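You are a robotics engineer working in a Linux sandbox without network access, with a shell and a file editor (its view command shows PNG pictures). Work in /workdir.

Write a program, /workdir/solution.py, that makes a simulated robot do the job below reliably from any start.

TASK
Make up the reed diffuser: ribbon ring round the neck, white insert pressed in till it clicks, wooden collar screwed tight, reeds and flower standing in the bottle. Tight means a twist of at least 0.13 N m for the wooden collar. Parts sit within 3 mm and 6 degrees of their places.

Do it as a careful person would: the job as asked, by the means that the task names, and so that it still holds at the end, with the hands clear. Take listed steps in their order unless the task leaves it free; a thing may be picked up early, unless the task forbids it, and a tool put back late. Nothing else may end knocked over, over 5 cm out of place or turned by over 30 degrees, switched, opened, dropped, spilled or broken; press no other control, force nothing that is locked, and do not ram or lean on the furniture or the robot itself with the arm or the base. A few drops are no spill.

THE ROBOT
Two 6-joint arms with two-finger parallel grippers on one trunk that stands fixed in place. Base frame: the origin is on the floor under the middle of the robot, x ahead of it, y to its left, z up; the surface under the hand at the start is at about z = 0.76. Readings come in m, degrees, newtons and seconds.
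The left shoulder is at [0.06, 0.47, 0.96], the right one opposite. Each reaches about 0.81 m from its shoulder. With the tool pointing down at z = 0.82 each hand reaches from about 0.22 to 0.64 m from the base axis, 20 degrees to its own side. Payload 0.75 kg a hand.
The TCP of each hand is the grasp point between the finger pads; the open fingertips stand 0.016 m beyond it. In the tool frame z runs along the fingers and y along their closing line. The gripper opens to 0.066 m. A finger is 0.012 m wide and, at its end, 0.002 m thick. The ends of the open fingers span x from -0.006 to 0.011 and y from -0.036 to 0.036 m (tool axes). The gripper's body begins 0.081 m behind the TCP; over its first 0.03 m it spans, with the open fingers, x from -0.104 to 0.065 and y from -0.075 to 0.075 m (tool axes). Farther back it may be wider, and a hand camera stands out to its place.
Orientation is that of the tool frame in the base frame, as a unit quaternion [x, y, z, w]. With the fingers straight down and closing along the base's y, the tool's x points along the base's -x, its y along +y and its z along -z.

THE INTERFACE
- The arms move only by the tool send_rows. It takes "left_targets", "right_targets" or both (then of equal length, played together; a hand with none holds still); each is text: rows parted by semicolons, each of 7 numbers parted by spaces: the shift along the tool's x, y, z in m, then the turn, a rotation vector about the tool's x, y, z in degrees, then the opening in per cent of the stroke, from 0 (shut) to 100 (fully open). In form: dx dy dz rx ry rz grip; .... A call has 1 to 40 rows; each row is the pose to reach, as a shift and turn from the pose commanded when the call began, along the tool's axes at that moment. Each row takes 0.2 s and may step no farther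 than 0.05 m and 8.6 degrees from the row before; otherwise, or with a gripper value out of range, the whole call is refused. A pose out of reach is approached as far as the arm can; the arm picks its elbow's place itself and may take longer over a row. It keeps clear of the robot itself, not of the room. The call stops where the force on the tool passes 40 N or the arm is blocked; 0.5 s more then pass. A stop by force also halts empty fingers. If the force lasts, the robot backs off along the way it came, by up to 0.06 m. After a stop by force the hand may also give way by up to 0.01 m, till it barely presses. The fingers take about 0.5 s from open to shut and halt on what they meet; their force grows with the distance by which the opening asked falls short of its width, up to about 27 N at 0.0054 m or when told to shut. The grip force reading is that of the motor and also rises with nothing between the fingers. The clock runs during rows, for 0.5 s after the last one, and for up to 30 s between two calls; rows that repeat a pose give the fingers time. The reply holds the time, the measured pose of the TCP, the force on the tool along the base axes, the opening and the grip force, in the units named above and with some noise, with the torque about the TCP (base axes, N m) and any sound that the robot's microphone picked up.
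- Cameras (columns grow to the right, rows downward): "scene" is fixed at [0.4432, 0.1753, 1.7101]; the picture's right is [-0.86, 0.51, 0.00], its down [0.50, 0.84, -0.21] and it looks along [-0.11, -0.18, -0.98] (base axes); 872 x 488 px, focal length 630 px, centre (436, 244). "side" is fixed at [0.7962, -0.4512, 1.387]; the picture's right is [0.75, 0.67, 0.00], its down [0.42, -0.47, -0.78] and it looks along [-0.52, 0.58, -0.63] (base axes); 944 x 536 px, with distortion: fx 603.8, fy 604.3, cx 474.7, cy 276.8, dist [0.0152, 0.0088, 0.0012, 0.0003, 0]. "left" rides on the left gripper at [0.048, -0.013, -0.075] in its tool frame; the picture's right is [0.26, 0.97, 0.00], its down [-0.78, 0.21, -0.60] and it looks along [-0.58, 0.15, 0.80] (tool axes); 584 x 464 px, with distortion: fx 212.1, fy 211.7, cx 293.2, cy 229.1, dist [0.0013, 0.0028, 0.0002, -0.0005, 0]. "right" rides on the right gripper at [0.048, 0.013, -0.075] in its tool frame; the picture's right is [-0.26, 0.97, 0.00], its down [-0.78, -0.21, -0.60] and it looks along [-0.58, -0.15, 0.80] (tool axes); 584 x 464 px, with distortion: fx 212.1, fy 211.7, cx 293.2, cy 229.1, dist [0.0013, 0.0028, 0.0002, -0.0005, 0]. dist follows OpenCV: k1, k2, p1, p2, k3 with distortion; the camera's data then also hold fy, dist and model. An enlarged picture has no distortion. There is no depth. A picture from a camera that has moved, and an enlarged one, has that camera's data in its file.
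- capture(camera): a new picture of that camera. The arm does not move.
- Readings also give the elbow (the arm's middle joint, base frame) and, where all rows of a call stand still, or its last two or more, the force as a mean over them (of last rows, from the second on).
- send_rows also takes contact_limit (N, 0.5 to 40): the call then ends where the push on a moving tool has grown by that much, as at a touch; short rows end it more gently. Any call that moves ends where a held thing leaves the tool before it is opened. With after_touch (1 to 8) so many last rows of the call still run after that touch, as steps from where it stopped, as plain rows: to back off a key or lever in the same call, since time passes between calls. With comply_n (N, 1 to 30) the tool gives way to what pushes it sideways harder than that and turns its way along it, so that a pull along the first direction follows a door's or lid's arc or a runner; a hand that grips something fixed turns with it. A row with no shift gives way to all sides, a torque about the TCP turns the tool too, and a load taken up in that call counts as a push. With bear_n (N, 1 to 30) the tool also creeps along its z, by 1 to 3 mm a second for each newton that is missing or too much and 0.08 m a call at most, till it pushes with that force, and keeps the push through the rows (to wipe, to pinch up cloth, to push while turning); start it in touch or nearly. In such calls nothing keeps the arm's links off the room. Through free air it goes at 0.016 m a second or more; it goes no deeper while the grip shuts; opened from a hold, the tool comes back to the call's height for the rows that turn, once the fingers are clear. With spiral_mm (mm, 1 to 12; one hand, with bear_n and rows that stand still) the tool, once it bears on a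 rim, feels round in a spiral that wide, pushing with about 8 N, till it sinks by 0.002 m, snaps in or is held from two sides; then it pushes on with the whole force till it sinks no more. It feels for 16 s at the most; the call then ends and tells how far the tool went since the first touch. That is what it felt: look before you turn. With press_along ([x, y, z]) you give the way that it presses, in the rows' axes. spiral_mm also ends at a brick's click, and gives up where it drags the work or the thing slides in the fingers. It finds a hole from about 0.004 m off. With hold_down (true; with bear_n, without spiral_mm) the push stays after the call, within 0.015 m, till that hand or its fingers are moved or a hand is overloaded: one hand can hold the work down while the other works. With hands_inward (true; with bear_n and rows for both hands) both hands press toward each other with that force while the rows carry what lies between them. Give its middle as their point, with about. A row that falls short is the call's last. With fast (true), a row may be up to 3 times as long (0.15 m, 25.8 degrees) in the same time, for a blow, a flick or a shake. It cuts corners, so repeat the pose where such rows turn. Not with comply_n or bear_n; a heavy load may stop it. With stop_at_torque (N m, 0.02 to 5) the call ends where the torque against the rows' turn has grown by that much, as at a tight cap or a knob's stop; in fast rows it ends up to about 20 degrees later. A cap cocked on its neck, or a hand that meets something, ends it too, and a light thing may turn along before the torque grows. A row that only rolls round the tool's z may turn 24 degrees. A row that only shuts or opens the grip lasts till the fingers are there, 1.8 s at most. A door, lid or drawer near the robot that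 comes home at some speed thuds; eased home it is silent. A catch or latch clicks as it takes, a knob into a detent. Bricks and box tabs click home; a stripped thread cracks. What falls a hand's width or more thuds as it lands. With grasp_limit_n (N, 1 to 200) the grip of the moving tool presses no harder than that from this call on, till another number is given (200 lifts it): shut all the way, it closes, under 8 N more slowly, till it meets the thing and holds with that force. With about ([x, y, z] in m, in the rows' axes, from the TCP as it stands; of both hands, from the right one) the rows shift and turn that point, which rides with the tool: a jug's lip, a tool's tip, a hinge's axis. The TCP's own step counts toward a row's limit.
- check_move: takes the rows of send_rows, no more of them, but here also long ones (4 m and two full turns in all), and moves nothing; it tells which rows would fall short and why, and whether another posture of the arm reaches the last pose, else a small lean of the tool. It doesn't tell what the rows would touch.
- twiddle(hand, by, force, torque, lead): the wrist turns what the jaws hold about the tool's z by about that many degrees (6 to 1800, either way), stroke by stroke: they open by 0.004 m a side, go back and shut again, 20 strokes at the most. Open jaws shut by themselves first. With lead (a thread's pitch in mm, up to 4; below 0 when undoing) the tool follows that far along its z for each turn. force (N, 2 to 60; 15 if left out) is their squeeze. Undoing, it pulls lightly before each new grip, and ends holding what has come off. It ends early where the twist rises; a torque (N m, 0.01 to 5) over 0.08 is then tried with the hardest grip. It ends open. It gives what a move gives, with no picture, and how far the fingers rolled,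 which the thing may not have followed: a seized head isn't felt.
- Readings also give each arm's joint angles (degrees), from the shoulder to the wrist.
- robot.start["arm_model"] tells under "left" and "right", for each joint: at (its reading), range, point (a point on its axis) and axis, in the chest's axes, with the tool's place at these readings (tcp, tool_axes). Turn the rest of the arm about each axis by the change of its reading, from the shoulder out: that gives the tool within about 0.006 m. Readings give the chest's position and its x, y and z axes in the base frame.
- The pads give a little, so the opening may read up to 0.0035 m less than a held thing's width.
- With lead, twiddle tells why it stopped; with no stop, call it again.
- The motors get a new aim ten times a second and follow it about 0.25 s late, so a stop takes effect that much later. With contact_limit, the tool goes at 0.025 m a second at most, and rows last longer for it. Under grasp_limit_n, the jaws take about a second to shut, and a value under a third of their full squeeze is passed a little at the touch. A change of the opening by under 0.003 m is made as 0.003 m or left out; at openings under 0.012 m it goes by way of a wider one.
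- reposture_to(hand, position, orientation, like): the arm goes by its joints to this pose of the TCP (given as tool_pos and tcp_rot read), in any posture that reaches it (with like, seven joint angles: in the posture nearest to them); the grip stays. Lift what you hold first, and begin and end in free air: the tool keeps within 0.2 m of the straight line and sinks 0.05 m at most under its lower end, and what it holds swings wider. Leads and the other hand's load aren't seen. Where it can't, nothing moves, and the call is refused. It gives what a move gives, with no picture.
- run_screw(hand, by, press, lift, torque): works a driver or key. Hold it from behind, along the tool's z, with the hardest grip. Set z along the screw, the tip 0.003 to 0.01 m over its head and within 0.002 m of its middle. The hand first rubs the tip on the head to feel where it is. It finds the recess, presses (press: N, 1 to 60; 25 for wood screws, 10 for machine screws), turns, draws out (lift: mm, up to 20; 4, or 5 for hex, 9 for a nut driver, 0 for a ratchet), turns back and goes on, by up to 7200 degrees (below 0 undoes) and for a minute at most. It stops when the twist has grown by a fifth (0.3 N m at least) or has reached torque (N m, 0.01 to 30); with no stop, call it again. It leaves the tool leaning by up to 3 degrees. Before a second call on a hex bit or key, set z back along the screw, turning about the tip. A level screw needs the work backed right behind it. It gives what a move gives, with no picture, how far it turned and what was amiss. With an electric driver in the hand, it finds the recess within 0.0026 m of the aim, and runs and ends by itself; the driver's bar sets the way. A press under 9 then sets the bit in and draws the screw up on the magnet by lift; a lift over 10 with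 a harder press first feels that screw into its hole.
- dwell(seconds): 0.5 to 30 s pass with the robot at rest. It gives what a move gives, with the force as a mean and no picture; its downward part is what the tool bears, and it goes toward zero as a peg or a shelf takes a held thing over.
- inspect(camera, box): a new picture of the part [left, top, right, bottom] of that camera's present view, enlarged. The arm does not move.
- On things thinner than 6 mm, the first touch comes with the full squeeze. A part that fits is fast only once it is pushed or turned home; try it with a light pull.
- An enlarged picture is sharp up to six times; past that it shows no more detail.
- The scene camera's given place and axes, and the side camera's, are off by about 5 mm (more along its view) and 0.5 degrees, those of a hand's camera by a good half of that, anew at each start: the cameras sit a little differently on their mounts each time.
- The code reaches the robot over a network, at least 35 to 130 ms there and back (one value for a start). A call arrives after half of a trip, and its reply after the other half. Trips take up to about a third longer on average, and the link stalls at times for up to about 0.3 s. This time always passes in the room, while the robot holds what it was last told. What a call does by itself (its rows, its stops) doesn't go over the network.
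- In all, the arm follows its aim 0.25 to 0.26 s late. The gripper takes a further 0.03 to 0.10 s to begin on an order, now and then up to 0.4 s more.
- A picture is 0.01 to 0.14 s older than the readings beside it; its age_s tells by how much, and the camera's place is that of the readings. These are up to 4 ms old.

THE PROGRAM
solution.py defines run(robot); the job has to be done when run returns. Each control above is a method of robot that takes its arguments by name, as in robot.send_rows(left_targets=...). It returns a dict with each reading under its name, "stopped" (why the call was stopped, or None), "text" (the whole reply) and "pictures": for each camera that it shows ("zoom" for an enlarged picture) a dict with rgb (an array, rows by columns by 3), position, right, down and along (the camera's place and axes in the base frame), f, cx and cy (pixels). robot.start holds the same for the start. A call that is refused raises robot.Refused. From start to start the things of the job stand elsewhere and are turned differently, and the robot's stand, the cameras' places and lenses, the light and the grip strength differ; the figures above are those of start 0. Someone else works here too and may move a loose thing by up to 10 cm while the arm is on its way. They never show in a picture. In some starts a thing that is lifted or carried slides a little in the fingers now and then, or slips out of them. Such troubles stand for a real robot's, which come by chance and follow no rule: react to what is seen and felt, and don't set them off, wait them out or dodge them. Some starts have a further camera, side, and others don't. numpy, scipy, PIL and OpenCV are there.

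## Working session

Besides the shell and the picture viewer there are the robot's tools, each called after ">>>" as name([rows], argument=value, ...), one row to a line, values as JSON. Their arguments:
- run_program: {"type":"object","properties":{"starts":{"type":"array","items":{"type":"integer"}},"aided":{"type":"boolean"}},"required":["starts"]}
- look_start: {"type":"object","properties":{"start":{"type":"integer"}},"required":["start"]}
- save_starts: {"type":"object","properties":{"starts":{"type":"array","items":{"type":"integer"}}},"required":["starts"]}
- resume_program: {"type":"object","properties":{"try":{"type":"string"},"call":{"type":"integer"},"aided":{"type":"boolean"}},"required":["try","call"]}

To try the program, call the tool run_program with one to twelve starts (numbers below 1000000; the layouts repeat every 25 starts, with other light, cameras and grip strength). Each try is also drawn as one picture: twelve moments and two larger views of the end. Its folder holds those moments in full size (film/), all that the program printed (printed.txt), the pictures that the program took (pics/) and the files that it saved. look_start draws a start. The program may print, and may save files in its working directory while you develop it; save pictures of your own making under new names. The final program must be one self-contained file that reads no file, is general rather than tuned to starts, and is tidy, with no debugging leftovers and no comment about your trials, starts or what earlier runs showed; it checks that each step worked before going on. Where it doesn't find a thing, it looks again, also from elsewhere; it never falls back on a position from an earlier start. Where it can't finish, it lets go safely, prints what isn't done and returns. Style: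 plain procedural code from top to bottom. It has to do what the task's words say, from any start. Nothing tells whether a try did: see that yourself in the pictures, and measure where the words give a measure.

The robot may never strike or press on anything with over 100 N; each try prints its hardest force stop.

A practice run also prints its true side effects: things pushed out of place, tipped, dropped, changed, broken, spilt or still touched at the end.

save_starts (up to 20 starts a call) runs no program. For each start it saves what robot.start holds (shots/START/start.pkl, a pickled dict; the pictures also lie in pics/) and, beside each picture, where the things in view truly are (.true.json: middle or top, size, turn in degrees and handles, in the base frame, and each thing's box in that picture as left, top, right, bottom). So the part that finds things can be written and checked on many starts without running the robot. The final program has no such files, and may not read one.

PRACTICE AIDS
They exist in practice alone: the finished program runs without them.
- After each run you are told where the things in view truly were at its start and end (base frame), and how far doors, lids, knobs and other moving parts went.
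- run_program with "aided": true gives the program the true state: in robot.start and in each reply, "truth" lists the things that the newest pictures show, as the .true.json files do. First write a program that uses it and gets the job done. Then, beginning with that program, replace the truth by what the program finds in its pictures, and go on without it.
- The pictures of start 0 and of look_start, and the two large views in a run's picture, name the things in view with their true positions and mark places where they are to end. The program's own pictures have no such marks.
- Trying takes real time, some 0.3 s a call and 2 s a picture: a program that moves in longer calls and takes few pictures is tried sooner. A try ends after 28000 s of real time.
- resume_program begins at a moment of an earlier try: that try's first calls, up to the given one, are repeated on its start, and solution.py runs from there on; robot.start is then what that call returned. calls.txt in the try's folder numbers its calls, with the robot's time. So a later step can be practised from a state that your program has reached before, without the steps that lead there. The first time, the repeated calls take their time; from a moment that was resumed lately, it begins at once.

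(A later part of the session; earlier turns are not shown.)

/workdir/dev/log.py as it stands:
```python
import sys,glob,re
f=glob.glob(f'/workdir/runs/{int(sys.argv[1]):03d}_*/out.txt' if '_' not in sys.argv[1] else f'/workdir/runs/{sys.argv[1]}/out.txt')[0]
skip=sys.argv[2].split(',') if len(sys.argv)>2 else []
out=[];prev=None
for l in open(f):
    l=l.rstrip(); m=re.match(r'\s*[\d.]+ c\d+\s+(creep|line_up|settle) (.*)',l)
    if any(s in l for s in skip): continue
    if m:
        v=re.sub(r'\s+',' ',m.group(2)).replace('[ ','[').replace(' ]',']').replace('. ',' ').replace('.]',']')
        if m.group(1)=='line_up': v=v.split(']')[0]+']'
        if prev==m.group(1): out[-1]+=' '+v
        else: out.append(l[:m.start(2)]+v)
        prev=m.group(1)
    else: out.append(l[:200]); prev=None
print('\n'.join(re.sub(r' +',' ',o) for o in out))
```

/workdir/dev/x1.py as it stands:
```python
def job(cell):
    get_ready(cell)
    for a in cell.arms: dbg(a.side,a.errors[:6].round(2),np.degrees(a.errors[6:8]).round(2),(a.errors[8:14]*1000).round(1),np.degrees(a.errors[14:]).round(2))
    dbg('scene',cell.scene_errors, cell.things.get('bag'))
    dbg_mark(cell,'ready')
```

```bash
cd /workdir && ls && wc -l src/*.py && cat dev/logs.sh && cat build.sh
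```

```text
build.sh
camerr.py
dev
mont.py
old
pics
runs
shots
solution.py
src
start0
summ.py
v
   82 src/p1_base.py
  321 src/p2_vision.py
   93 src/p2b_sticks.py
  324 src/p3_arm.py
  144 src/p4_plan.py
  300 src/p5_map.py
  314 src/p6_parts.py
  130 src/p7_insert.py
  165 src/p8_collar.py
 1873 total
#!/bin/bash
# logs.sh RUN "starts" skip [tail]
for s in $2; do echo "== $s"; python /workdir/dev/log.py $1_start$s travel,MARK,calib,survey,STEP,$3 | sed -E 's/^ *[0-9.]+ (c[0-9]+)/\1/; s/ -?0\]/]/g' | tail -${4:-1000}; done
#!/bin/bash
# build.sh            -> full debug build;  build.sh x1 [cell.pkl] -> experiment dev/x1.py (optionally resumed from a saved cell); build.sh final
cd /workdir
if [ "$1" = final ]; then cat src/p*.py | grep -v '#DBG' > solution.py; exit; fi
cat src/p*.py dev/dbg.py > solution.py
if [ -n "$1" ] && [ "$1" != - ]; then cat dev/$1.py >> solution.py; fi
python - "$2" >> solution.py <<'PY'
import sys,base64,zlib,pickle,re
f=sys.argv[1]
if f:
    c=pickle.load(open(f,'rb'))
    import numpy as np
    for p in c.cameras.values(): p['rgb']=np.zeros_like(p['rgb'])
    print('_CELL=%r'%base64.b64encode(zlib.compress(pickle.dumps(c)))); print('_ST.calls=%s'%re.findall(r'_(\d+)\.pkl',f)[0])
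else: print('_CELL=None')
print('''
def run(robot):
    import base64,zlib,traceback
    robot=dbg_wrap(robot)
    if _CELL: cell=_pk.loads(zlib.decompress(base64.b64decode(_CELL))); cell.robot=robot
    else: cell=make_cell(robot)
    try: job(cell)
    except Exception: dbg(traceback.format_exc()); print(traceback.format_exc()[-300:])
    dbg_end()''')
PY
```

```bash
cd /workdir && cat src/p1_base.py src/p3_arm.py
```

```text
"""Make up the reed diffuser: ribbon ring, insert, collar, reeds and flower.

The scene camera maps the table, the hand cameras calibrate the arms and measure every
grasp and every fit, and each step is checked in pictures before the next one begins.
Lengths are in metres, angles in degrees, all in the base frame unless a name says otherwise.
"""
from types import SimpleNamespace as Record

import cv2
import numpy as np
from scipy.ndimage import gaussian_filter1d
from scipy.optimize import least_squares
from scipy.spatial.transform import Rotation

X, Y, Z = np.eye(3)
TABLE = 0.76

# Round parts as stacks of cylinders (radius, bottom, top), and the radii of their holes.
SHOULDER, MOUTH = 0.092, 0.118
STACK = {
    "ring": [(0.020, 0.0, 0.009)],
    "insert": [(0.0096, 0.0, 0.0004), (0.01003, 0.0004, 0.0105), (0.0126, 0.0105, 0.0109),
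               (0.01296, 0.0109, 0.0122), (0.0125, 0.0122, 0.0127)],
    "collar": [(0.0195, 0.0, 0.024)],
    "bottle": [(0.0236, 0.001, 0.045), (0.024, 0.045, 0.089), (0.0215, 0.089, SHOULDER), (0.0128, SHOULDER, MOUTH)],
}
SEAT = {"ring": 0.0915, "insert": 0.1078, "collar": 0.106}
HOLE = {"ring": 0.0144, "insert": 0.007, "collar": 0.009}
BOW = np.array([[x, y, 0.0045] for x in np.arange(-0.018, 0.019, 0.003) for y in (-0.023, -0.025)])
BLOCK = np.array([0.110, 0.090, 0.034])
REED_HOLES = [np.array([x, y, 0.0]) for x in (-0.038, 0.038) for y in (-0.026, 0.026)]
REED, STEM, HEAD, STICK_RADIUS = 0.190, 0.200, 0.036, 0.002


# ---------------------------------------------------------------- geometry

def norm(v):
    return np.linalg.norm(v, axis=-1)


def unit(v):
    return v / np.maximum(norm(v), 1e-12)[..., None]


def angle_between(a, b):
    return np.degrees(np.arccos(np.clip(np.sum(unit(a) * unit(b), axis=-1), -1, 1)))


def turn(axis, degrees):
    """Rotation matrices about the x, y or z axis (0, 1, 2), one for each angle."""
    a = np.radians(degrees)
    i, j = (axis + 1) % 3, (axis + 2) % 3
    m = np.zeros(np.shape(a) + (3, 3))
    m[..., axis, axis] = 1
    m[..., i, i] = m[..., j, j] = np.cos(a)
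    m[..., j, i] = np.sin(a)
    m[..., i, j] = -m[..., j, i]
    return m


def spin(vector):
    """Rotation matrix of a rotation vector in radians."""
    return Rotation.from_rotvec(vector).as_matrix()


def swing(a, b):
    """The smallest rotation that takes direction a to direction b."""
    return spin(unit(np.cross(a, b)) * np.radians(angle_between(a, b)))


def heading(v):
    return np.degrees(np.arctan2(v[..., 1], v[..., 0]))


def circle(radius, z, count=72):
    a = np.linspace(0, 2 * np.pi, count, endpoint=False)
    return np.stack([radius * np.cos(a), radius * np.sin(a), np.full(count, z)], axis=1)


def line(a, b, count):
    return a + np.linspace(0, 1, count)[:, None] * (b - a)



# ---------------------------------------------------------------- the arms

UPPER_ARM, FOREARM, HAND = np.array([0.0595, 0, 0.3]), 0.3, 0.1997
STROKE, FINGERTIP = 0.066, 0.016
# The joint ranges in use keep the elbow and the wrist away from their straight positions.
LOWEST, HIGHEST = np.array([-170, -80, 22, -170, 20, -170]), np.array([170, 68, 150, 170, 118, 170])
RAISE = np.array([0, -1.0, 0, 0, 0, 0])
# An arm's errors, by their usual size: joint offsets, lean and shift of its foot, shift and turn of its camera.
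ARM_ERRORS = np.array([2.0, 1.2, 1.2, 3.0, 2.0, 2.5] + [0.008] * 2 + [0.003] * 3 + [0.0025] * 3 + [0.005] * 3)
NO_ERRORS = 0 * ARM_ERRORS


def make_arm(start, side):
    sign = 1 if side == "right" else -1
    arm = Record(side=side, mirror=np.array([sign, 1, 1, sign, 1, sign]), errors=NO_ERRORS.copy(),
                 shoulder=np.array([0.06, -0.47 * sign, 0.96]), grip=100.0, load=None, adrift=True)
    take_readings(arm, start)
    eye, axes = camera_frame(start["pictures"][side])
    arm.mount = (eye - arm.read_place) @ arm.read_axes, arm.read_axes.T @ axes
    arm.aim = arm.joints
    return arm


def camera_frame(picture):
    axes = np.stack([picture["right"], picture["down"], picture["along"]], axis=1)
    return np.asarray(picture["position"]), Rotation.from_matrix(axes).as_matrix()


def take_readings(arm, reply):
    arm.joints = np.delete(reply[arm.side + "_joint angles"], 2)
    arm.read_place = np.array(reply[arm.side + "_tool_pos"])
    arm.read_axes = Rotation.from_quat(reply[arm.side + "_tcp_rot"]).as_matrix()
    arm.opening = reply[arm.side + "_opening"]
    arm.force = np.array(reply[arm.side + "_wrist_force"])


def links(arm, joints, errors=None):
    """Elbow, wrist, TCP and tool axes for joint readings, with the arm's known errors."""
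    errors = arm.errors if errors is None else errors
    q = np.moveaxis((joints + errors[:6]) * arm.mirror, -1, 0)
    foot = spin([errors[6], errors[7], 0]) @ turn(2, q[0])
    fore = foot @ turn(1, q[1] + q[2])
    axes = fore @ turn(2, q[3]) @ turn(1, q[4]) @ turn(2, q[5])
    elbow = arm.shoulder + errors[8:11] + foot @ turn(1, q[1]) @ UPPER_ARM
    wrist = elbow + FOREARM * fore[..., 2]
    return elbow, wrist, wrist + HAND * axes[..., 2], axes


def joints_for(arm, place, axes):
    """Joint readings that put the tool truly at these poses; nan where they are out of reach."""
    lean = spin([arm.errors[6], arm.errors[7], 0])
    wrist = (place - HAND * axes[..., 2] - arm.shoulder - arm.errors[8:11]) @ lean
    upper, crook = norm(UPPER_ARM), np.degrees(np.arctan2(UPPER_ARM[0], UPPER_ARM[2]))
    cosine = (norm(wrist) ** 2 - upper ** 2 - FOREARM ** 2) / (2 * upper * FOREARM)
    bend = np.arccos(np.where(np.abs(cosine) < 1, cosine, np.nan))
    rise = np.arctan2(norm(wrist[..., :2]), wrist[..., 2]) - np.arctan2(FOREARM * np.sin(bend), upper + FOREARM * cosine)
    q0, q1, q2 = heading(wrist), np.degrees(rise) - crook, np.degrees(bend) + crook
    m = np.swapaxes(lean @ turn(2, q0) @ turn(1, q1 + q2), -1, -2) @ axes
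    hand = np.degrees([np.arctan2(m[..., 1, 2], m[..., 0, 2]), np.arccos(np.clip(m[..., 2, 2], -1, 1)),
                       np.arctan2(m[..., 2, 1], -m[..., 2, 0])])
    return np.stack([q0, q1, q2, *hand], axis=-1) * arm.mirror - arm.errors[:6]


def range_left(joints):
    """Degrees to the nearest end of a joint's range; below 0 where a posture can't be taken."""
    return np.nan_to_num(np.minimum(joints - LOWEST, HIGHEST - joints).min(axis=-1), nan=-99)


def tool_axes(bearing, lean, roll=0.0):
    """Tool axes with the fingers down, then leaning toward a bearing; at roll 180 the camera is on top."""
    return turn(2, bearing) @ turn(1, 180 - np.asarray(lean, float)) @ turn(2, roll)


def true_frame(arm, joints, place, axes, errors):
    """Where a frame that rides on the tool truly is, when it reads as place and axes."""
    read_place, read_axes = links(arm, joints, NO_ERRORS)[2:]
    true_place, true_axes = links(arm, joints, errors)[2:]
    change = true_axes @ np.swapaxes(read_axes, -1, -2)
    return true_place + (change @ (place - read_place)[..., None])[..., 0], change @ axes


def tool_pose(arm):
    return true_frame(arm, arm.joints, arm.read_place, arm.read_axes, arm.errors)


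def camera_on_tool(arm, place, axes, errors):
    return place + axes @ (arm.mount[0] + errors[11:14]), axes @ spin(errors[14:17]) @ arm.mount[1]


def exact_joints(arm):
    """The joint readings, refined by the finer reading of the tool's pose."""
    joints = joints_for(arm, *tool_pose(arm))
    return joints if np.all(np.abs(joints - arm.joints) < 1) else arm.joints


def carried(arm, pose=None):
    """The thing in a hand, in the base frame."""
    place, axes = pose or tool_pose(arm)
    return Record(name=arm.load.name, place=place + axes @ arm.load.place, axes=axes @ arm.load.axes)


def hold(arm, thing):
    place, axes = tool_pose(arm)
    arm.load = Record(name=thing.name, place=(thing.place - place) @ axes, axes=axes.T @ thing.axes)


# ---------------------------------------------------------------- moving

def note_reply(cell, arm, reply, moved_aim=False):
    """Take a reply's readings. Stops and self-guided calls leave the commanded pose unknown."""
    for each in cell.arms:
        take_readings(each, reply)
    if reply["stopped"] or moved_aim:
        arm.aim, arm.adrift = arm.joints, True
    dbg_reply(cell, arm, reply)  #DBG
    return reply


def send(cell, arm, path, **options):
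    """Play a list of joint postures, one for each row."""
    for first in range(0, len(path), 40):
        part = np.array(path[first:first + 40], float)
        origin, frame = links(arm, arm.aim, NO_ERRORS)[2:]
        places, axes = links(arm, part, NO_ERRORS)[2:]
        rows = np.c_[(places - origin) @ frame, Rotation.from_matrix(frame.T @ axes).as_rotvec(degrees=True),
                     np.full(len(part), arm.grip)]
        text = ";".join(" ".join(f"{value:.6f}" for value in row) for row in rows)
        reply = cell.robot.send_rows(**{arm.side + "_targets": text}, **options)
        arm.aim = part[-1]
        if note_reply(cell, arm, reply, "bear_n" in options)["stopped"]:
            break
    return reply


def paced(arm, corners, pace=1.0):
    """Rows along a joint path that ease in and out at each corner."""
    rows = []
    for a, b in zip(corners, corners[1:]):
        fine = line(a, b, 60)
        places, axes = links(arm, fine, NO_ERRORS)[2:]
        turns = np.degrees(Rotation.from_matrix(np.swapaxes(axes[:-1], 1, 2) @ axes[1:]).magnitude())
        effort = np.max([norm(np.diff(places, axis=0)) / 0.042, turns / 8, np.abs(np.diff(fine, axis=0)).max(1) / 10], 0)
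        effort = np.r_[0, np.cumsum(effort + 1e-9)] / pace
        speeds = np.array([0.4])
        while speeds.sum() < effort[-1]:
            count = np.arange(1, len(speeds) + 2)
            speeds = np.minimum(1, 0.4 * np.minimum(count, count[::-1]))
        shares = np.interp(np.cumsum(speeds) / speeds.sum() * effort[-1], effort, np.linspace(0, 1, 60))
        rows += [a + share * (b - a) for share in shares]
    return rows


def follow(cell, arm, path, **options):
    reply = send(cell, arm, path, **options)
    if reply["stopped"]:
        raise RuntimeError(f"the {arm.side} hand was {reply['stopped']}")


def shift_joints(cell, arm, change, pace=0.6):
    follow(cell, arm, paced(arm, [arm.aim, arm.aim + change], pace))


def straight(arm, shift, step):
    """The rows that shift the commanded pose along a straight line, as far as it is in reach."""
    place, axes = links(arm, arm.aim)[2:]
    path = joints_for(arm, line(place, place + shift, int(norm(shift) / step) + 2)[1:], axes)
    return path[np.cumprod(range_left(path) > -4, dtype=bool)]


def slide(cell, arm, shift, step=0.012):
    path = straight(arm, shift, step)
    if len(path):
        follow(cell, arm, path)


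def anchor(cell, arm):
    """Give the arm an absolute command in free air, so that its commanded pose is known again."""
    place, axes = links(arm, arm.aim, NO_ERRORS)[2:]
    try:
        reply = cell.robot.reposture_to(hand=arm.side, position=place.tolist(), like=np.insert(arm.aim, 2, 0).tolist(),
                                        orientation=Rotation.from_matrix(axes).as_quat().tolist())
    except cell.robot.Refused:
        return
    arm.adrift = False
    note_reply(cell, arm, reply)


def set_grip(cell, arm, width, force=200):
    arm.grip = float(np.clip(100 * width / STROKE, 0, 100))
    send(cell, arm, [arm.aim], grasp_limit_n=force)


def landing(arm, joints, point, height):
    """The posture in which the shoulder alone has brought a point of the tool to a height."""
    for _ in range(4):
        places, axes = links(arm, np.array([joints, joints + RAISE]))[2:]
        here, above = (places + axes @ point)[:, 2]
        joints = joints + RAISE * (height - here) / (above - here)
    return joints


def point_at(arm, joints, point):
    place, axes = links(arm, joints)[2:]
    return place + axes @ point


def point_now(arm, point):
    return point_at(arm, exact_joints(arm), point)


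def stroke(cell, arm, change, moving):
    """Correct some joints by backing them off and bringing them in from the same side as always.

    Friction makes small moves erratic, but a stroke of a few degrees always ends equally short.
    """
    back = np.array([2.0, 2.5, 3.5, 2.0, 2.0, 2.0]) * moving
    heights = links(arm, arm.aim + np.eye(6))[2][:, 2] - links(arm, arm.aim)[2][2]
    back *= np.where(heights > 0.0005, 1, -1)
    goal = arm.aim + change
    out = paced(arm, [arm.aim, goal + back], 2.0 if np.abs(change).max() < 1 and moving[1] == 0 else 1.0)
    follow(cell, arm, out + out[-1:] + ([goal + back / 2] if moving[:3].any() else []) + [goal])


def line_up(cell, arm, point, place, axes, tolerance, skew=1.5):
    """Set the joints so that lowering the shoulder alone brings the tool to axes and its point to place."""
    goal, hover = joints_for(arm, place - axes @ point, axes), point_now(arm, point)[2]
    if range_left(goal) < -6:
        raise RuntimeError(f"the {arm.side} hand can't reach far enough")
    for attempt in range(30):
        now = exact_joints(arm)
        joints = landing(arm, now, point, place[2])
        miss = place - point_at(arm, joints, point)
        twist = np.degrees(Rotation.from_matrix(axes @ links(arm, joints)[3].T).as_rotvec())
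        askew = norm(twist * [1, 1, 0.3]) > skew * (1 + attempt / 10)
        dbg("   line_up", np.round(miss * 1000, 1), np.round(twist, 1))  #DBG
        if norm(miss) < tolerance * (1 + attempt / 30) and not askew:
            return
        if askew or norm(miss) > 0.004:
            moving = np.array([1, 0, 1, 1, 1, 1])
            after = now + (goal - joints) * moving
            if point_at(arm, after, point)[2] < hover - 0.002:
                after, moving[1] = landing(arm, after, point, hover), 1
            stroke(cell, arm, after - now, moving)
        else:
            used = np.eye(6)[[1, 3, 4]]
            slopes = point_at(arm, joints + used, point) - point_at(arm, joints, point)
            change = np.linalg.solve(slopes @ slopes.T + 1e-7 * np.eye(3), slopes @ miss) @ used
            moving = np.array([0, 0, 0, 1, 1, 0])
            stroke(cell, arm, change * moving * (0.4 + 0.6 * ramp(norm(miss), 0.001, 0.003)), moving)
    raise RuntimeError(f"the {arm.side} hand doesn't settle")


def lower(cell, arm, point, height, slack=0.0015):
    """Lower a point of the tool to a height with the shoulder alone, which keeps it on a true arc.

    The shoulder sags below its aim by the same angle all the way, until something bears the hand;
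    then it eases off. Gives by how much the point has stayed too high.
    """
    joints = exact_joints(arm)
    free = (joints - arm.aim)[1] - 1.5
    for _ in range(25):
        here = point_at(arm, joints, point)[2]
        if here < height + slack:
            break
        drop = max(0.9 * (here - height) - 0.005, min(0.7 * (here - height), 0.004), 0.0015)
        change = landing(arm, joints, point, here - drop) - joints
        shift_joints(cell, arm, change, 0.4)
        before, joints = joints, exact_joints(arm)
        sag = (joints - arm.aim)[1]
        if (joints - before)[1] > 0.6 * change[1]:
            free = max(free, sag)
        if sag < free - 1.2:
            dbg("   borne", round(free, 2), round(sag, 2), round((point_at(arm, joints, point)[2] - height) * 1000, 1))  #DBG
            shift_joints(cell, arm, RAISE * (free - sag + 0.2))
            break
    return point_at(arm, joints, point)[2] - height


def sink(cell, arm, point, height):
    """Lower a point of the tool by its last millimetres, pressing with a few newtons at most on what it meets."""
    def trail():
        return point_now(arm, point)[2] - point_at(arm, arm.aim, point)[2]

    def shift_aim(rise):
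        follow(cell, arm, [landing(arm, arm.aim, point, point_at(arm, arm.aim, point)[2] + rise)] * 2)

    free = trail()
    while point_now(arm, point)[2] > height + 0.0004 and trail() < free + 0.0035:
        shift_aim(-np.clip(0.5 * (point_now(arm, point)[2] - height), 0.0009, 0.0018))
        dbg("   creep", np.round((point_now(arm, point)[2] - height) * 1000, 1))  #DBG
    shift_aim(max(trail() - free, 0) + 0.001)


def swivel(cell, arm, point, place, tolerance=0.002):
    """Bring a point of the tool toward a place with the waist alone, which leaves its height as it is."""
    way = unit(point_at(arm, arm.joints + np.eye(6)[0], point) - point_at(arm, arm.joints, point))
    for _ in range(4):
        miss = (place - point_now(arm, point)) @ way
        if abs(miss) < tolerance:
            break
        degrees = np.degrees(miss / norm((place - arm.shoulder)[:2]))
        follow(cell, arm, list(line(arm.aim, arm.aim + np.eye(6)[0] * degrees, 7)[1:]))


def wrist_turn(cell, arm, point, rotation, shift):
    """Turn the tool about one of its points and shift that sideways, with the waist and the wrist. Its height follows."""
    joints, used = exact_joints(arm), 0.1 * np.eye(6)[[0, 3, 4, 5]]
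    moves = (point_at(arm, joints + used, point) - point_at(arm, joints, point))[:, :2]
    turns = Rotation.from_matrix(links(arm, joints + used)[3] @ links(arm, joints)[3].T).as_rotvec()
    weights = np.array([1, 1, 0.03, 0.03, 0.01])
    change = np.linalg.lstsq((np.c_[moves, turns] * weights).T, np.r_[shift[:2], rotation] * weights, rcond=None)[0] @ used
    follow(cell, arm, list(line(arm.aim, arm.aim + change, 6)[1:]))


def raised(arm, joints, height):
    """The posture in which the shoulder alone has lifted the TCP by a height."""
    return landing(arm, joints, 0 * Z, links(arm, joints)[2][2] + height)


def lift(cell, arm, height):
    joints = exact_joints(arm)
    shift_joints(cell, arm, raised(arm, joints, height + 0.015) - joints, 0.6)
```

```bash
cd /workdir && cat src/p4_plan.py src/p5_map.py
```

```text
# ---------------------------------------------------------------- keeping clear

# Everything is modelled as beads: rows of x, y, z and radius.
BENCH_FRONT, BENCH_TOP = 0.185, 0.84


def beads(points, radius):
    points = np.atleast_2d(points)
    return np.c_[points, np.broadcast_to(radius, len(points))]


def box_beads(low, high, radius):
    inset = 0.75 * radius
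    spans = [np.linspace(a + inset, b - inset, int((b - a - 2 * inset) / (1.4 * radius)) + 2) for a, b in zip(low, high)]
    return beads(np.stack(np.meshgrid(*spans), axis=-1).reshape(-1, 3), radius)


def placed(shape, place, axes):
    return np.c_[place + shape[:, :3] @ axes.T, shape[:, 3]]


GRIPPER_BODY = np.vstack([
    box_beads([-0.033, -0.075, -0.122], [0.029, 0.075, -0.083], 0.016),
    beads([[x, y, z] for x, z in ((-0.100, -0.115), (-0.076, -0.127), (-0.050, -0.124)) for y in (-0.009, 0.009)], 0.017),
    beads([[0.053, y, -0.084] for y in (-0.013, 0.013)], 0.013),
    beads(line(-0.145 * Z, -0.205 * Z, 3), 0.042)])
# A finger's sections along the tool's z: z, least and most x, thickness.
FINGER = [(0.0135, -0.006, 0.006, 0.004), (0.008, -0.007, 0.008, 0.006), (0.001, -0.009, 0.011, 0.009),
          (-0.009, -0.013, 0.015, 0.014), (-0.022, -0.018, 0.020, 0.020), (-0.040, -0.025, 0.027, 0.028),
          (-0.064, -0.028, 0.030, 0.032)]
SHAPES = {
    "ring": np.vstack([beads(circle(0.017, 0.0045, 14), 0.005), beads(BOW[1::4], 0.006)]),
    "insert": np.vstack([beads(circle(0.008, 0.008, 8), 0.006), beads(circle(0.006, 0.005, 6), 0.006)]),
    "collar": np.vstack([beads(circle(0.013, z, 10), 0.008) for z in (0.006, 0.018)]),
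    "bottle": np.vstack([beads(line(0.018 * Z, 0.076 * Z, 6), 0.0255), beads(line(0.095 * Z, 0.110 * Z, 3), 0.015)]),
    "neck": beads(line(0.095 * Z, 0.112 * Z, 4), 0.0135),
    "block": box_beads(-BLOCK / 2 * [1, 1, 0], BLOCK * [0.5, 0.5, 1], 0.015),
    "reed": beads(line(0 * Z, REED * Z, 22), 0.003),
    "flower": np.vstack([beads(line(0 * Z, STEM * Z, 22), 0.003), beads((STEM + HEAD / 2) * Z, 0.022)]),
    "bag": beads(line(0.07 * Z, 0.27 * Z, 6), 0.075),
}


def finger_beads(opening):
    return np.array([(x, side * (opening + thick) / 2, z, thick / 2) for z, least, most, thick in FINGER for side in (-1, 1)
                     for x in np.linspace(least + thick / 2, most - thick / 2, 3)])


def hand_beads(opening, load=None):
    shape = [finger_beads(opening), GRIPPER_BODY]
    if load is not None:
        shape.append(placed(SHAPES[load.name], load.place, load.axes))
    return np.vstack(shape)


def arm_beads(arm, joints, hand):
    """Bead centres of the whole arm for a batch of postures, and their radii."""
    elbow, wrist, place, axes = links(arm, joints)
    shares = np.linspace(0, 1, 7)[:, None]
    centres = np.concatenate([place[:, None] + hand[:, :3] @ np.swapaxes(axes, 1, 2),
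                              wrist[:, None] + shares * (elbow - wrist)[:, None],
                              elbow[:, None] + shares[1:4] * (arm.shoulder - elbow)[:, None]], axis=1)
    return centres, np.r_[hand[:, 3], np.full(7, 0.036), np.full(3, 0.045)]


def arm_now(arm, joints=None):
    joints = arm.joints if joints is None else joints
    centres, radii = arm_beads(arm, joints[None], hand_beads(arm.opening, arm.load))
    return np.c_[centres[0], radii]


def other_arm(cell, arm):
    return cell.arms[arm is cell.arms[0]]


def thing_beads(things):
    return np.vstack([placed(SHAPES[thing.name], thing.place, thing.axes) for thing in things] + [beads(-Z, 0)])


def obstacles(cell, arm, but=(), other=True):
    """The beads of all things that an arm has to keep clear of, with the other arm's if asked."""
    shapes = [thing_beads([thing for key, thing in cell.things.items() if key not in but])]
    return np.vstack(shapes + ([arm_now(other_arm(cell, arm))] if other else []))


def clearance(arm, joints, hand, avoid, spare=0.0, table=True):
    """The least gap between the arm and the room for each posture; the fingers may be spare nearer the table."""
    gaps = np.full(len(joints), -1.0)
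    usable = np.flatnonzero(range_left(joints) > -8)
    for first in range(0, len(usable), 60):
        batch = usable[first:first + 60]
        centres, radii = arm_beads(arm, joints[batch], hand)
        flat, others = (centres.reshape(-1, 3) - arm.shoulder).astype(np.float32), (avoid[:, :3] - arm.shoulder).astype(np.float32)
        squares = np.sum(flat ** 2, axis=1)[:, None] + np.sum(others ** 2, axis=1) - 2 * flat @ others.T
        things = (np.sqrt(np.abs(squares)) - avoid[:, 3].astype(np.float32)).min(axis=1).reshape(len(batch), -1)
        top = centres[..., 2] - TABLE + spare * np.r_[hand[:, 2] > -0.03, np.zeros(10)] + (not table)
        bench = np.maximum(centres[..., 0] - BENCH_FRONT, centres[..., 2] - BENCH_TOP)
        gaps[batch] = (np.minimum(np.minimum(things, top), bench) - radii).min(axis=1)
    return gaps


def path_is_clear(arm, corners, hand, avoid, margin, end_gaps):
    """Whether a joint path keeps the margin, or nearly the gaps that its ends have, and a carried bottle upright."""
    path = np.vstack([line(a, b, int(np.abs(b - a).max() / 2) + 2) for a, b in zip(corners, corners[1:])])
    places, axes = links(arm, path)[2:]
    if arm.load and arm.load.name == "bottle" and angle_between(axes @ arm.load.axes[:, 2], Z).max() > 12:
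        return False
    gone = np.r_[0, np.cumsum(norm(np.diff(places, axis=0)))]
    needed = np.minimum(margin, np.minimum(end_gaps[0] + 0.15 * gone, end_gaps[1] + 0.15 * (gone[-1] - gone))) - 0.003
    return all(np.all(clearance(arm, path[k::4], hand, avoid) >= needed[k::4]) for k in (2, 0, 1, 3))


def travel(cell, arm, goal, margin=0.03, pace=1.0, but=()):
    """Move to a posture along a clear path: straight in the joints if it can be, else by raised corners."""
    hand, avoid = hand_beads(arm.opening, arm.load), obstacles(cell, arm, but)
    end_gaps = clearance(arm, np.array([arm.aim, goal]), hand, avoid)
    if arm.adrift and end_gaps[0] > 0.025:
        anchor(cell, arm)
    ends = np.array([arm.aim, goal])
    for attempt in range(150):
        corners = ends
        if attempt:
            size = min(6 + 1.5 * attempt, 60)
            change = size * (RAISE * cell.random.uniform(0, 1, (2, 1)) + cell.random.normal(0, min(0.03 * attempt, 0.4), (2, 6)))
            corners = np.insert(ends, 1, np.clip(ends + change, LOWEST, HIGHEST), axis=0)
        if path_is_clear(arm, corners, hand, avoid, margin * (1 - attempt / 400), end_gaps):
            for index in (2, 1)[:len(corners) - 2]:
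                shorter = np.delete(corners, index, axis=0)
                if path_is_clear(arm, shorter, hand, avoid, margin, end_gaps):
                    corners = shorter
            dbg("   travel", arm.side, attempt, len(corners), np.round(goal), np.round(end_gaps, 3))  #DBG
            return follow(cell, arm, paced(arm, corners, pace))
    raise RuntimeError(f"the {arm.side} arm finds no clear path")


def rest_posture(arm):
    return joints_for(arm, np.array([0.33, 1.06 * arm.shoulder[1], 1.12]), tool_axes(0, 20))


def park(cell, arm):
    if np.abs(arm.aim - rest_posture(arm)).max() > 8:
        travel(cell, arm, rest_posture(arm))


# ---------------------------------------------------------------- looking, and calibrating by what is seen

SCENE_ERRORS = np.array([0.005, 0.005, 0.008, 0.008, 0.008, 0.008])
GOOD_MATCH = {"ring": 0.6, "insert": 0.75, "collar": 0.7, "bottle": 0.5, "block": 0.45}
LANDMARKS = ("ring", "insert", "collar", "bottle")


def scene_pose(cell, errors):
    eye, axes = camera_frame(cell.cameras["scene"])
    return eye + errors[:3], spin(errors[3:]) @ axes


def lens(cell, arm, pose=None):
    """The geometry of a hand's camera, or with no arm the scene camera's, without a picture."""
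    picture = cell.cameras[arm.side if arm else "scene"]
    eye, axes = camera_on_tool(arm, *(pose or tool_pose(arm)), arm.errors) if arm else scene_pose(cell, cell.scene_errors)
    return Record(eye=eye, axes=axes, focal=np.full(2, picture["f"]), centre=np.array([picture["cx"], picture["cy"]]),
                  size=np.array(picture["rgb"].shape[1::-1]))


def look(cell, arm=None, points=None, spare=0.0):
    """A view from a hand's camera or the scene camera, enlarged to show some points if they are given."""
    camera, wide = arm.side if arm else "scene", lens(cell, arm)
    box = None
    if points is not None:
        points = np.atleast_2d(points)
        pixels = np.clip(project(wide, points), 0, wide.size)
        half = np.ptp(pixels, axis=0) / 2 + spare * wide.focal / norm(points - wide.eye).min()
        half = wide.size * np.clip(np.max(half / wide.size), 1 / 12, 0.5)
        middle = np.clip((pixels.min(axis=0) + pixels.max(axis=0)) / 2, half, wide.size - half)
        box = [int(round(value)) for value in np.r_[middle - half, middle + half]] if half[0] < 0.45 * wide.size[0] else None
    if box:
        picture = cell.robot.inspect(camera=camera, box=box)["pictures"]["zoom"]
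    else:
        picture = cell.robot.capture(camera=camera)["pictures"][camera]
    if arm:
        eye, axes = camera_frame(picture)
        arm.read_axes = axes @ arm.mount[1].T
        arm.read_place = eye - arm.read_axes @ arm.mount[0]
        wide = lens(cell, arm)
    view = make_view(picture, wide.eye, wide.axes)
    view.arm = arm
    view.screens = np.vstack([placed(finger_beads(each.opening), *tool_pose(each)) if each is arm else arm_now(each)
                              for each in cell.arms])
    dbg_look(cell, view)  #DBG
    return view


def refit(cell, view, thing, screens=(), **options):
    """Fit a thing in a view, leaving out what the arms and the given things hide."""
    screens = np.vstack([view.screens, thing_beads(screens)])
    found = fit(view, thing, hidden=lambda points: behind(view.eye, points, screens), **options)
    found.good = found.match >= GOOD_MATCH[thing.name] and found.count >= 25
    dbg_fit(cell, view, found)  #DBG
    return found


def others_than(cell, name):
    held = [carried(arm) for arm in cell.arms if arm.load is not None]
    return [thing for thing in list(cell.things.values()) + held if thing.name not in (name, "bag", "reed", "flower")]


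def face_bow(view, ring):
    """Turn a fitted ring so that its bow lies on its -y side."""
    yaws = np.arange(0, 360, 5)
    bows = BOW @ np.swapaxes(turn(2, yaws), 1, 2)
    shown = ~crosses((view.eye - ring.place) @ ring.axes, bows.reshape(-1, 3), [(0.021, 0, 0.009)], np.inf)
    rgb = sample(view.image, project(view, ring.place + bows @ ring.axes.T))
    pink = ramp(rgb @ PINK / np.maximum(rgb[..., 1], 0.1), 0.15, 0.5) - 0.3
    ring.axes = ring.axes @ turn(2, yaws[np.argmax(np.sum(pink * shown.reshape(pink.shape), axis=1))])
    return ring


def locate(cell, view, name, near, radius, lean=1.0):
    """A thing's pose on the table within radius of a place, or None."""
    size = radius + (0.09 if name == "block" else 0.045)
    screens = others_than(cell, name) if lean < 2 else ()
    for guess in spot(view, name, table_grid(near[:2] - size, near[:2] + size)):
        if np.abs(guess.place - near)[:2].max() < radius:
            found = refit(cell, view, guess, screens, reach=0.006, lean=lean)
            if found.count:
                found = refit(cell, view, Record(name=name, place=found.place, axes=turn(2, heading(found.axes[:, 0]))),
                              screens, reach=0.0025, lean=lean)
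            if found.good and abs(found.place[2] - TABLE) < 0.02 + 0.1 * norm(found.place - view.eye):
                return face_bow(view, found) if name == "ring" else found
    return None


def on_table(view, found):
    """A fitted thing, set upright and slid along its line of sight to stand on the table."""
    middle = 0.5 * (BLOCK[2] if found.name == "block" else STACK[found.name][-1][2])
    sight = found.place + middle * found.axes[:, 2] - view.eye
    place = view.eye + sight * (TABLE + middle - view.eye[2]) / sight[2] - middle * Z
    return Record(name=found.name, place=place, axes=turn(2, heading(found.axes[:, 0])))


def add_sighting(cell, view, found, thing):
    """Keep where a camera saw the middle of a thing, for the calibration."""
    middle = 0.5 * STACK[thing.name][-1][2]
    local = (found.place + middle * found.axes[:, 2] - view.eye) @ view.axes
    pixel = norm(local) / view.focal[0]
    deep = norm(local) * (0.004 + 0.6 * pixel / (2 * STACK[thing.name][0][0]))
    spread = np.eye(3) * (0.0005 ** 2 + (0.4 * pixel) ** 2) + np.outer(unit(local), unit(local)) * deep ** 2
    arm = view.arm
    cell.sightings.append(Record(arm=arm, thing=thing, middle=middle, local=local,
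                                 weight=np.linalg.cholesky(np.linalg.inv(spread * (4 if thing.name == "bottle" else 1))).T,
                                 reading=(arm.joints, arm.read_place, arm.read_axes) if arm else None))


def calibrate(cell):
    """Find the errors of the arms and cameras, and the places of things, that agree best with all sightings."""
    things = list({id(seen.thing): seen.thing for seen in cell.sightings}.values())
    spreads = np.r_[ARM_ERRORS, ARM_ERRORS, SCENE_ERRORS]
    groups = []
    for index, arm in enumerate(cell.arms + [None]):
        own = [seen for seen in cell.sightings if seen.arm is arm]
        if own:
            groups.append(Record(
                arm=arm, errors=slice(index * len(ARM_ERRORS), (index + 1) * len(ARM_ERRORS)),
                which=[[id(thing) for thing in things].index(id(seen.thing)) for seen in own],
                height=np.array([seen.thing.place[2] + seen.middle for seen in own]),
                local=np.array([seen.local for seen in own]), weight=np.array([seen.weight for seen in own]),
                reading=[np.array(part) for part in zip(*[seen.reading for seen in own])] if arm else None))

    def misfit(values):
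        errors, places = values[:len(spreads)] * spreads, values[len(spreads):].reshape(-1, 2) * 0.01
        parts = [values[:len(spreads)]]
        for group in groups:
            own = errors[group.errors]
            eye, axes = camera_on_tool(group.arm, *true_frame(group.arm, *group.reading, own), own) if group.arm \
                else scene_pose(cell, own)
            local = ((np.c_[places[group.which], group.height] - eye)[:, None] @ axes)[:, 0]
            off = (group.weight @ (local - group.local)[..., None])[..., 0]
            size = np.maximum(norm(off), 1e-6)[:, None]
            parts.append((off / size * np.sqrt(np.log1p((size / softness) ** 2)) * softness).ravel())
        return np.concatenate(parts)

    values = np.r_[np.r_[cell.arms[0].errors, cell.arms[1].errors, cell.scene_errors] / spreads,
                   np.ravel([thing.place[:2] for thing in things]) / 0.01]
    for softness in (12, 2.5):
        values = least_squares(misfit, values, max_nfev=12).x
    errors = values[:len(spreads)] * spreads
    cell.arms[0].errors, cell.arms[1].errors, cell.scene_errors = np.split(errors, [len(ARM_ERRORS), 2 * len(ARM_ERRORS)])
    for thing, place in zip(things, values[len(spreads):].reshape(-1, 2) * 0.01):
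        thing.place = np.r_[place, thing.place[2]]
    dbg_calibration(cell, misfit(values)[len(spreads):].reshape(-1, 3))  #DBG


def set_thing(cell, thing):
    """Put a thing on the map. The bottle takes along what is fitted to it, and the block the reeds in its holes."""
    cell.things[thing.name] = thing
    if thing.name == "bottle":
        for name in cell.fitted:
            cell.things[name] = Record(name=name, place=thing.place + SEAT[name] * Z, axes=np.eye(3))
    if thing.name == "block":
        for index, hole in enumerate(REED_HOLES):
            cell.things.pop(index, None)
            if index in thing.full:
                cell.things[index] = Record(name="reed", place=thing.place + thing.axes @ hole + 0.004 * Z, axes=np.eye(3))


def full_holes(cell, view, block):
    """The holes of the block in which a reed stands, or may stand unseen."""
    full = []
    for index, hole in enumerate(REED_HOLES):
        a, b = block.place + block.axes @ hole + np.outer([0.05, REED], Z)
        points = line(a, b, 12)
        shown = ~behind(view.eye, points, view.screens) & in_view(view, project(view, points))
        if shown.mean() < 0.5 or trace(view, "reed", a, b, 0.003, 0.006).match > 0.3:
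            full.append(index)
    return full


def locate_stick(cell, arm, view, name):
    """A stick that lies on the table, sought in a wide view and checked in an enlarged one; None if there is none."""
    for guess in spot_sticks(view, name, table_grid((0.1, -0.52), (0.8, 0.48))):
        found = refit_stick(look(cell, arm, along(guess, [0, STEM + HEAD]), 0.035), guess, 0.015)
        if found:
            return found
    return None


def note_bag(cell, view):
    """The gift bag is the one tall thing near the work; its teal bow gives it away."""
    pixels = project(view, cell.bag_grid)
    rgb = sample(view.image, pixels)
    cell.bag_votes += [(rgb[..., 2] > 1.5 * rgb[..., 0] + 0.08) & (rgb[..., 1] > 1.3 * rgb[..., 0]), in_view(view, pixels)]
    score = cv2.blur(cell.bag_votes[0] / (cell.bag_votes[1] + 0.5), (7, 7))
    if score.max() > 0.2:
        place = cell.bag_grid.reshape(-1, 3)[np.argmax(score)]
        cell.things["bag"] = Record(name="bag", place=np.array([place[0] + 0.03, place[1], TABLE]), axes=np.eye(3))


def survey(cell, names, arm=None):
    """Look for things all over the table, from the scene camera or a hand's, and map them. Gives those not found."""
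    view, missing = look(cell, arm), []
    for name in names:
        known, found = cell.things.pop(name, None), None
        if name in BARE:
            found = locate_stick(cell, arm, view, name)
        for guess in spot(view, name, table_grid()) if name not in BARE else ():
            top = {"bottle": 0.1, "block": REED}.get(name, 0) * Z
            close = look(cell, arm, guess.place + [0 * Z, top], 0.09 if name == "block" else 0.05)
            seen = locate(cell, close, name, guess.place, 0.012, lean=2.0)
            if seen:
                found = on_table(close, seen)
                if name == "block":
                    found.full = full_holes(cell, close, found)
                elif known and norm(found.place - known.place) < 0.003:
                    found = known
                elif not cell.calibrated:
                    add_sighting(cell, close, seen, found)
                break
        if found:
            set_thing(cell, found)
        else:
            missing.append(name)
        dbg("   survey", name, found and found.place, found and getattr(found, "full", ""))  #DBG
    return missing


def viewpoints(cell, arm, targets, count):
    """Postures high over the table, as unlike each other as can be, from which a hand's camera sees the targets."""
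    random, tries = cell.random, 1500
    place = np.c_[random.uniform(0.2, 0.48, tries), targets[:, 1].mean() + random.uniform(-0.3, 0.3, tries),
                  random.uniform(1.0, 1.14, tries)]
    over = random.random(tries) < 0.4
    axes = tool_axes(heading(place - arm.shoulder) + random.uniform(-45, 45, tries),
                     np.where(over, random.uniform(25, 85, tries), random.uniform(0, 40, tries)),
                     180 * over + random.uniform(-80, 80, tries))
    joints = joints_for(arm, place, axes)
    joints = joints[(range_left(joints) > 4) & (np.abs(joints[:, 3]) < 90)][:400]
    hand = hand_beads(arm.opening, arm.load)
    centres, _ = arm_beads(arm, joints, hand)
    joints = joints[(clearance(arm, joints, hand, obstacles(cell, arm)) > 0.055) & (centres[..., 0].max(axis=1) < 0.56)]
    seen = []
    for pose in zip(*links(arm, joints)[2:]):
        view = lens(cell, arm, pose)
        free = ~behind(view.eye, targets, placed(finger_beads(arm.opening) + [0, 0, 0, 0.008], *pose))
        seen.append(np.sum(free & in_view(view, project(view, targets), 50) & (ray(view, project(view, targets))[:, 2] < -0.55)))
    joints = joints[np.array(seen) >= min(np.percentile(seen, 70), 3)]
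    scale = np.array([2, 2, 2, 1, 1.5, 0.6])
    chosen = [joints[np.argmin(norm((joints - arm.joints) * scale))]]
    while len(chosen) < count:
        chosen.append(joints[np.argmax(norm((joints[:, None] - np.array(chosen)) * scale).min(axis=1))])
    return sorted(chosen, key=lambda posture: posture[5])


def calibrate_arm(cell, arm):
    """Look at the mapped parts from several postures and learn where this arm and its camera truly are."""
    names = [name for name in LANDMARKS if name in cell.things]
    for joints in viewpoints(cell, arm, np.array([cell.things[name].place for name in names]), 7):
        travel(cell, arm, joints, margin=0.05)
        view = look(cell, arm)
        note_bag(cell, view)
        for name in names:
            thing = cell.things[name]
            if in_view(view, project(view, thing.place), 15):
                found = locate(cell, view, name, thing.place, 0.06, lean=3.0)
                if found:
                    add_sighting(cell, view, found, thing)
        calibrate(cell)
    park(cell, arm)


def search(cell, names):
    """Map things afresh: from the scene camera, and what that doesn't find from the hands' cameras. Gives the lost ones."""
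    for arm in cell.arms:
        park(cell, arm)
    missing = survey(cell, names)
    for arm in [arm for arm in cell.arms if arm.load is None]:
        targets = np.array([[x, y * np.sign(arm.shoulder[1]), TABLE] for x in (0.3, 0.5) for y in (0, 0.25)])
        for joints in viewpoints(cell, arm, targets, 3) if missing else ():
            if missing:
                travel(cell, arm, joints, margin=0.05)
                missing = survey(cell, missing, arm)
        park(cell, arm)
    return missing


def make_cell(robot):
    grid = table_grid((0.45, -0.45), (0.85, 0.45))[::6, ::6] + 0.99 * Z
    return Record(robot=robot, cameras=robot.start["pictures"], arms=[make_arm(robot.start, side) for side in ("left", "right")],
                  random=np.random.default_rng(0), things={}, fitted=[], sightings=[], scene_errors=np.zeros(6),
                  calibrated=False, bag_grid=grid, bag_votes=np.zeros((2,) + grid.shape[:2]))


def get_ready(cell):
    """Clear the scene camera's view, calibrate both arms and map the table."""
    for arm in cell.arms:
        slide(cell, arm, max(1.12 - arm.read_place[2], 0) * Z, 0.03)
        travel(cell, arm, rest_posture(arm))
    note_bag(cell, look(cell))
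    survey(cell, LANDMARKS + ("block",))
    for arm in cell.arms:
        calibrate_arm(cell, arm)
    cell.calibrated = True
    search(cell, LANDMARKS + ("block", "flower"))
```

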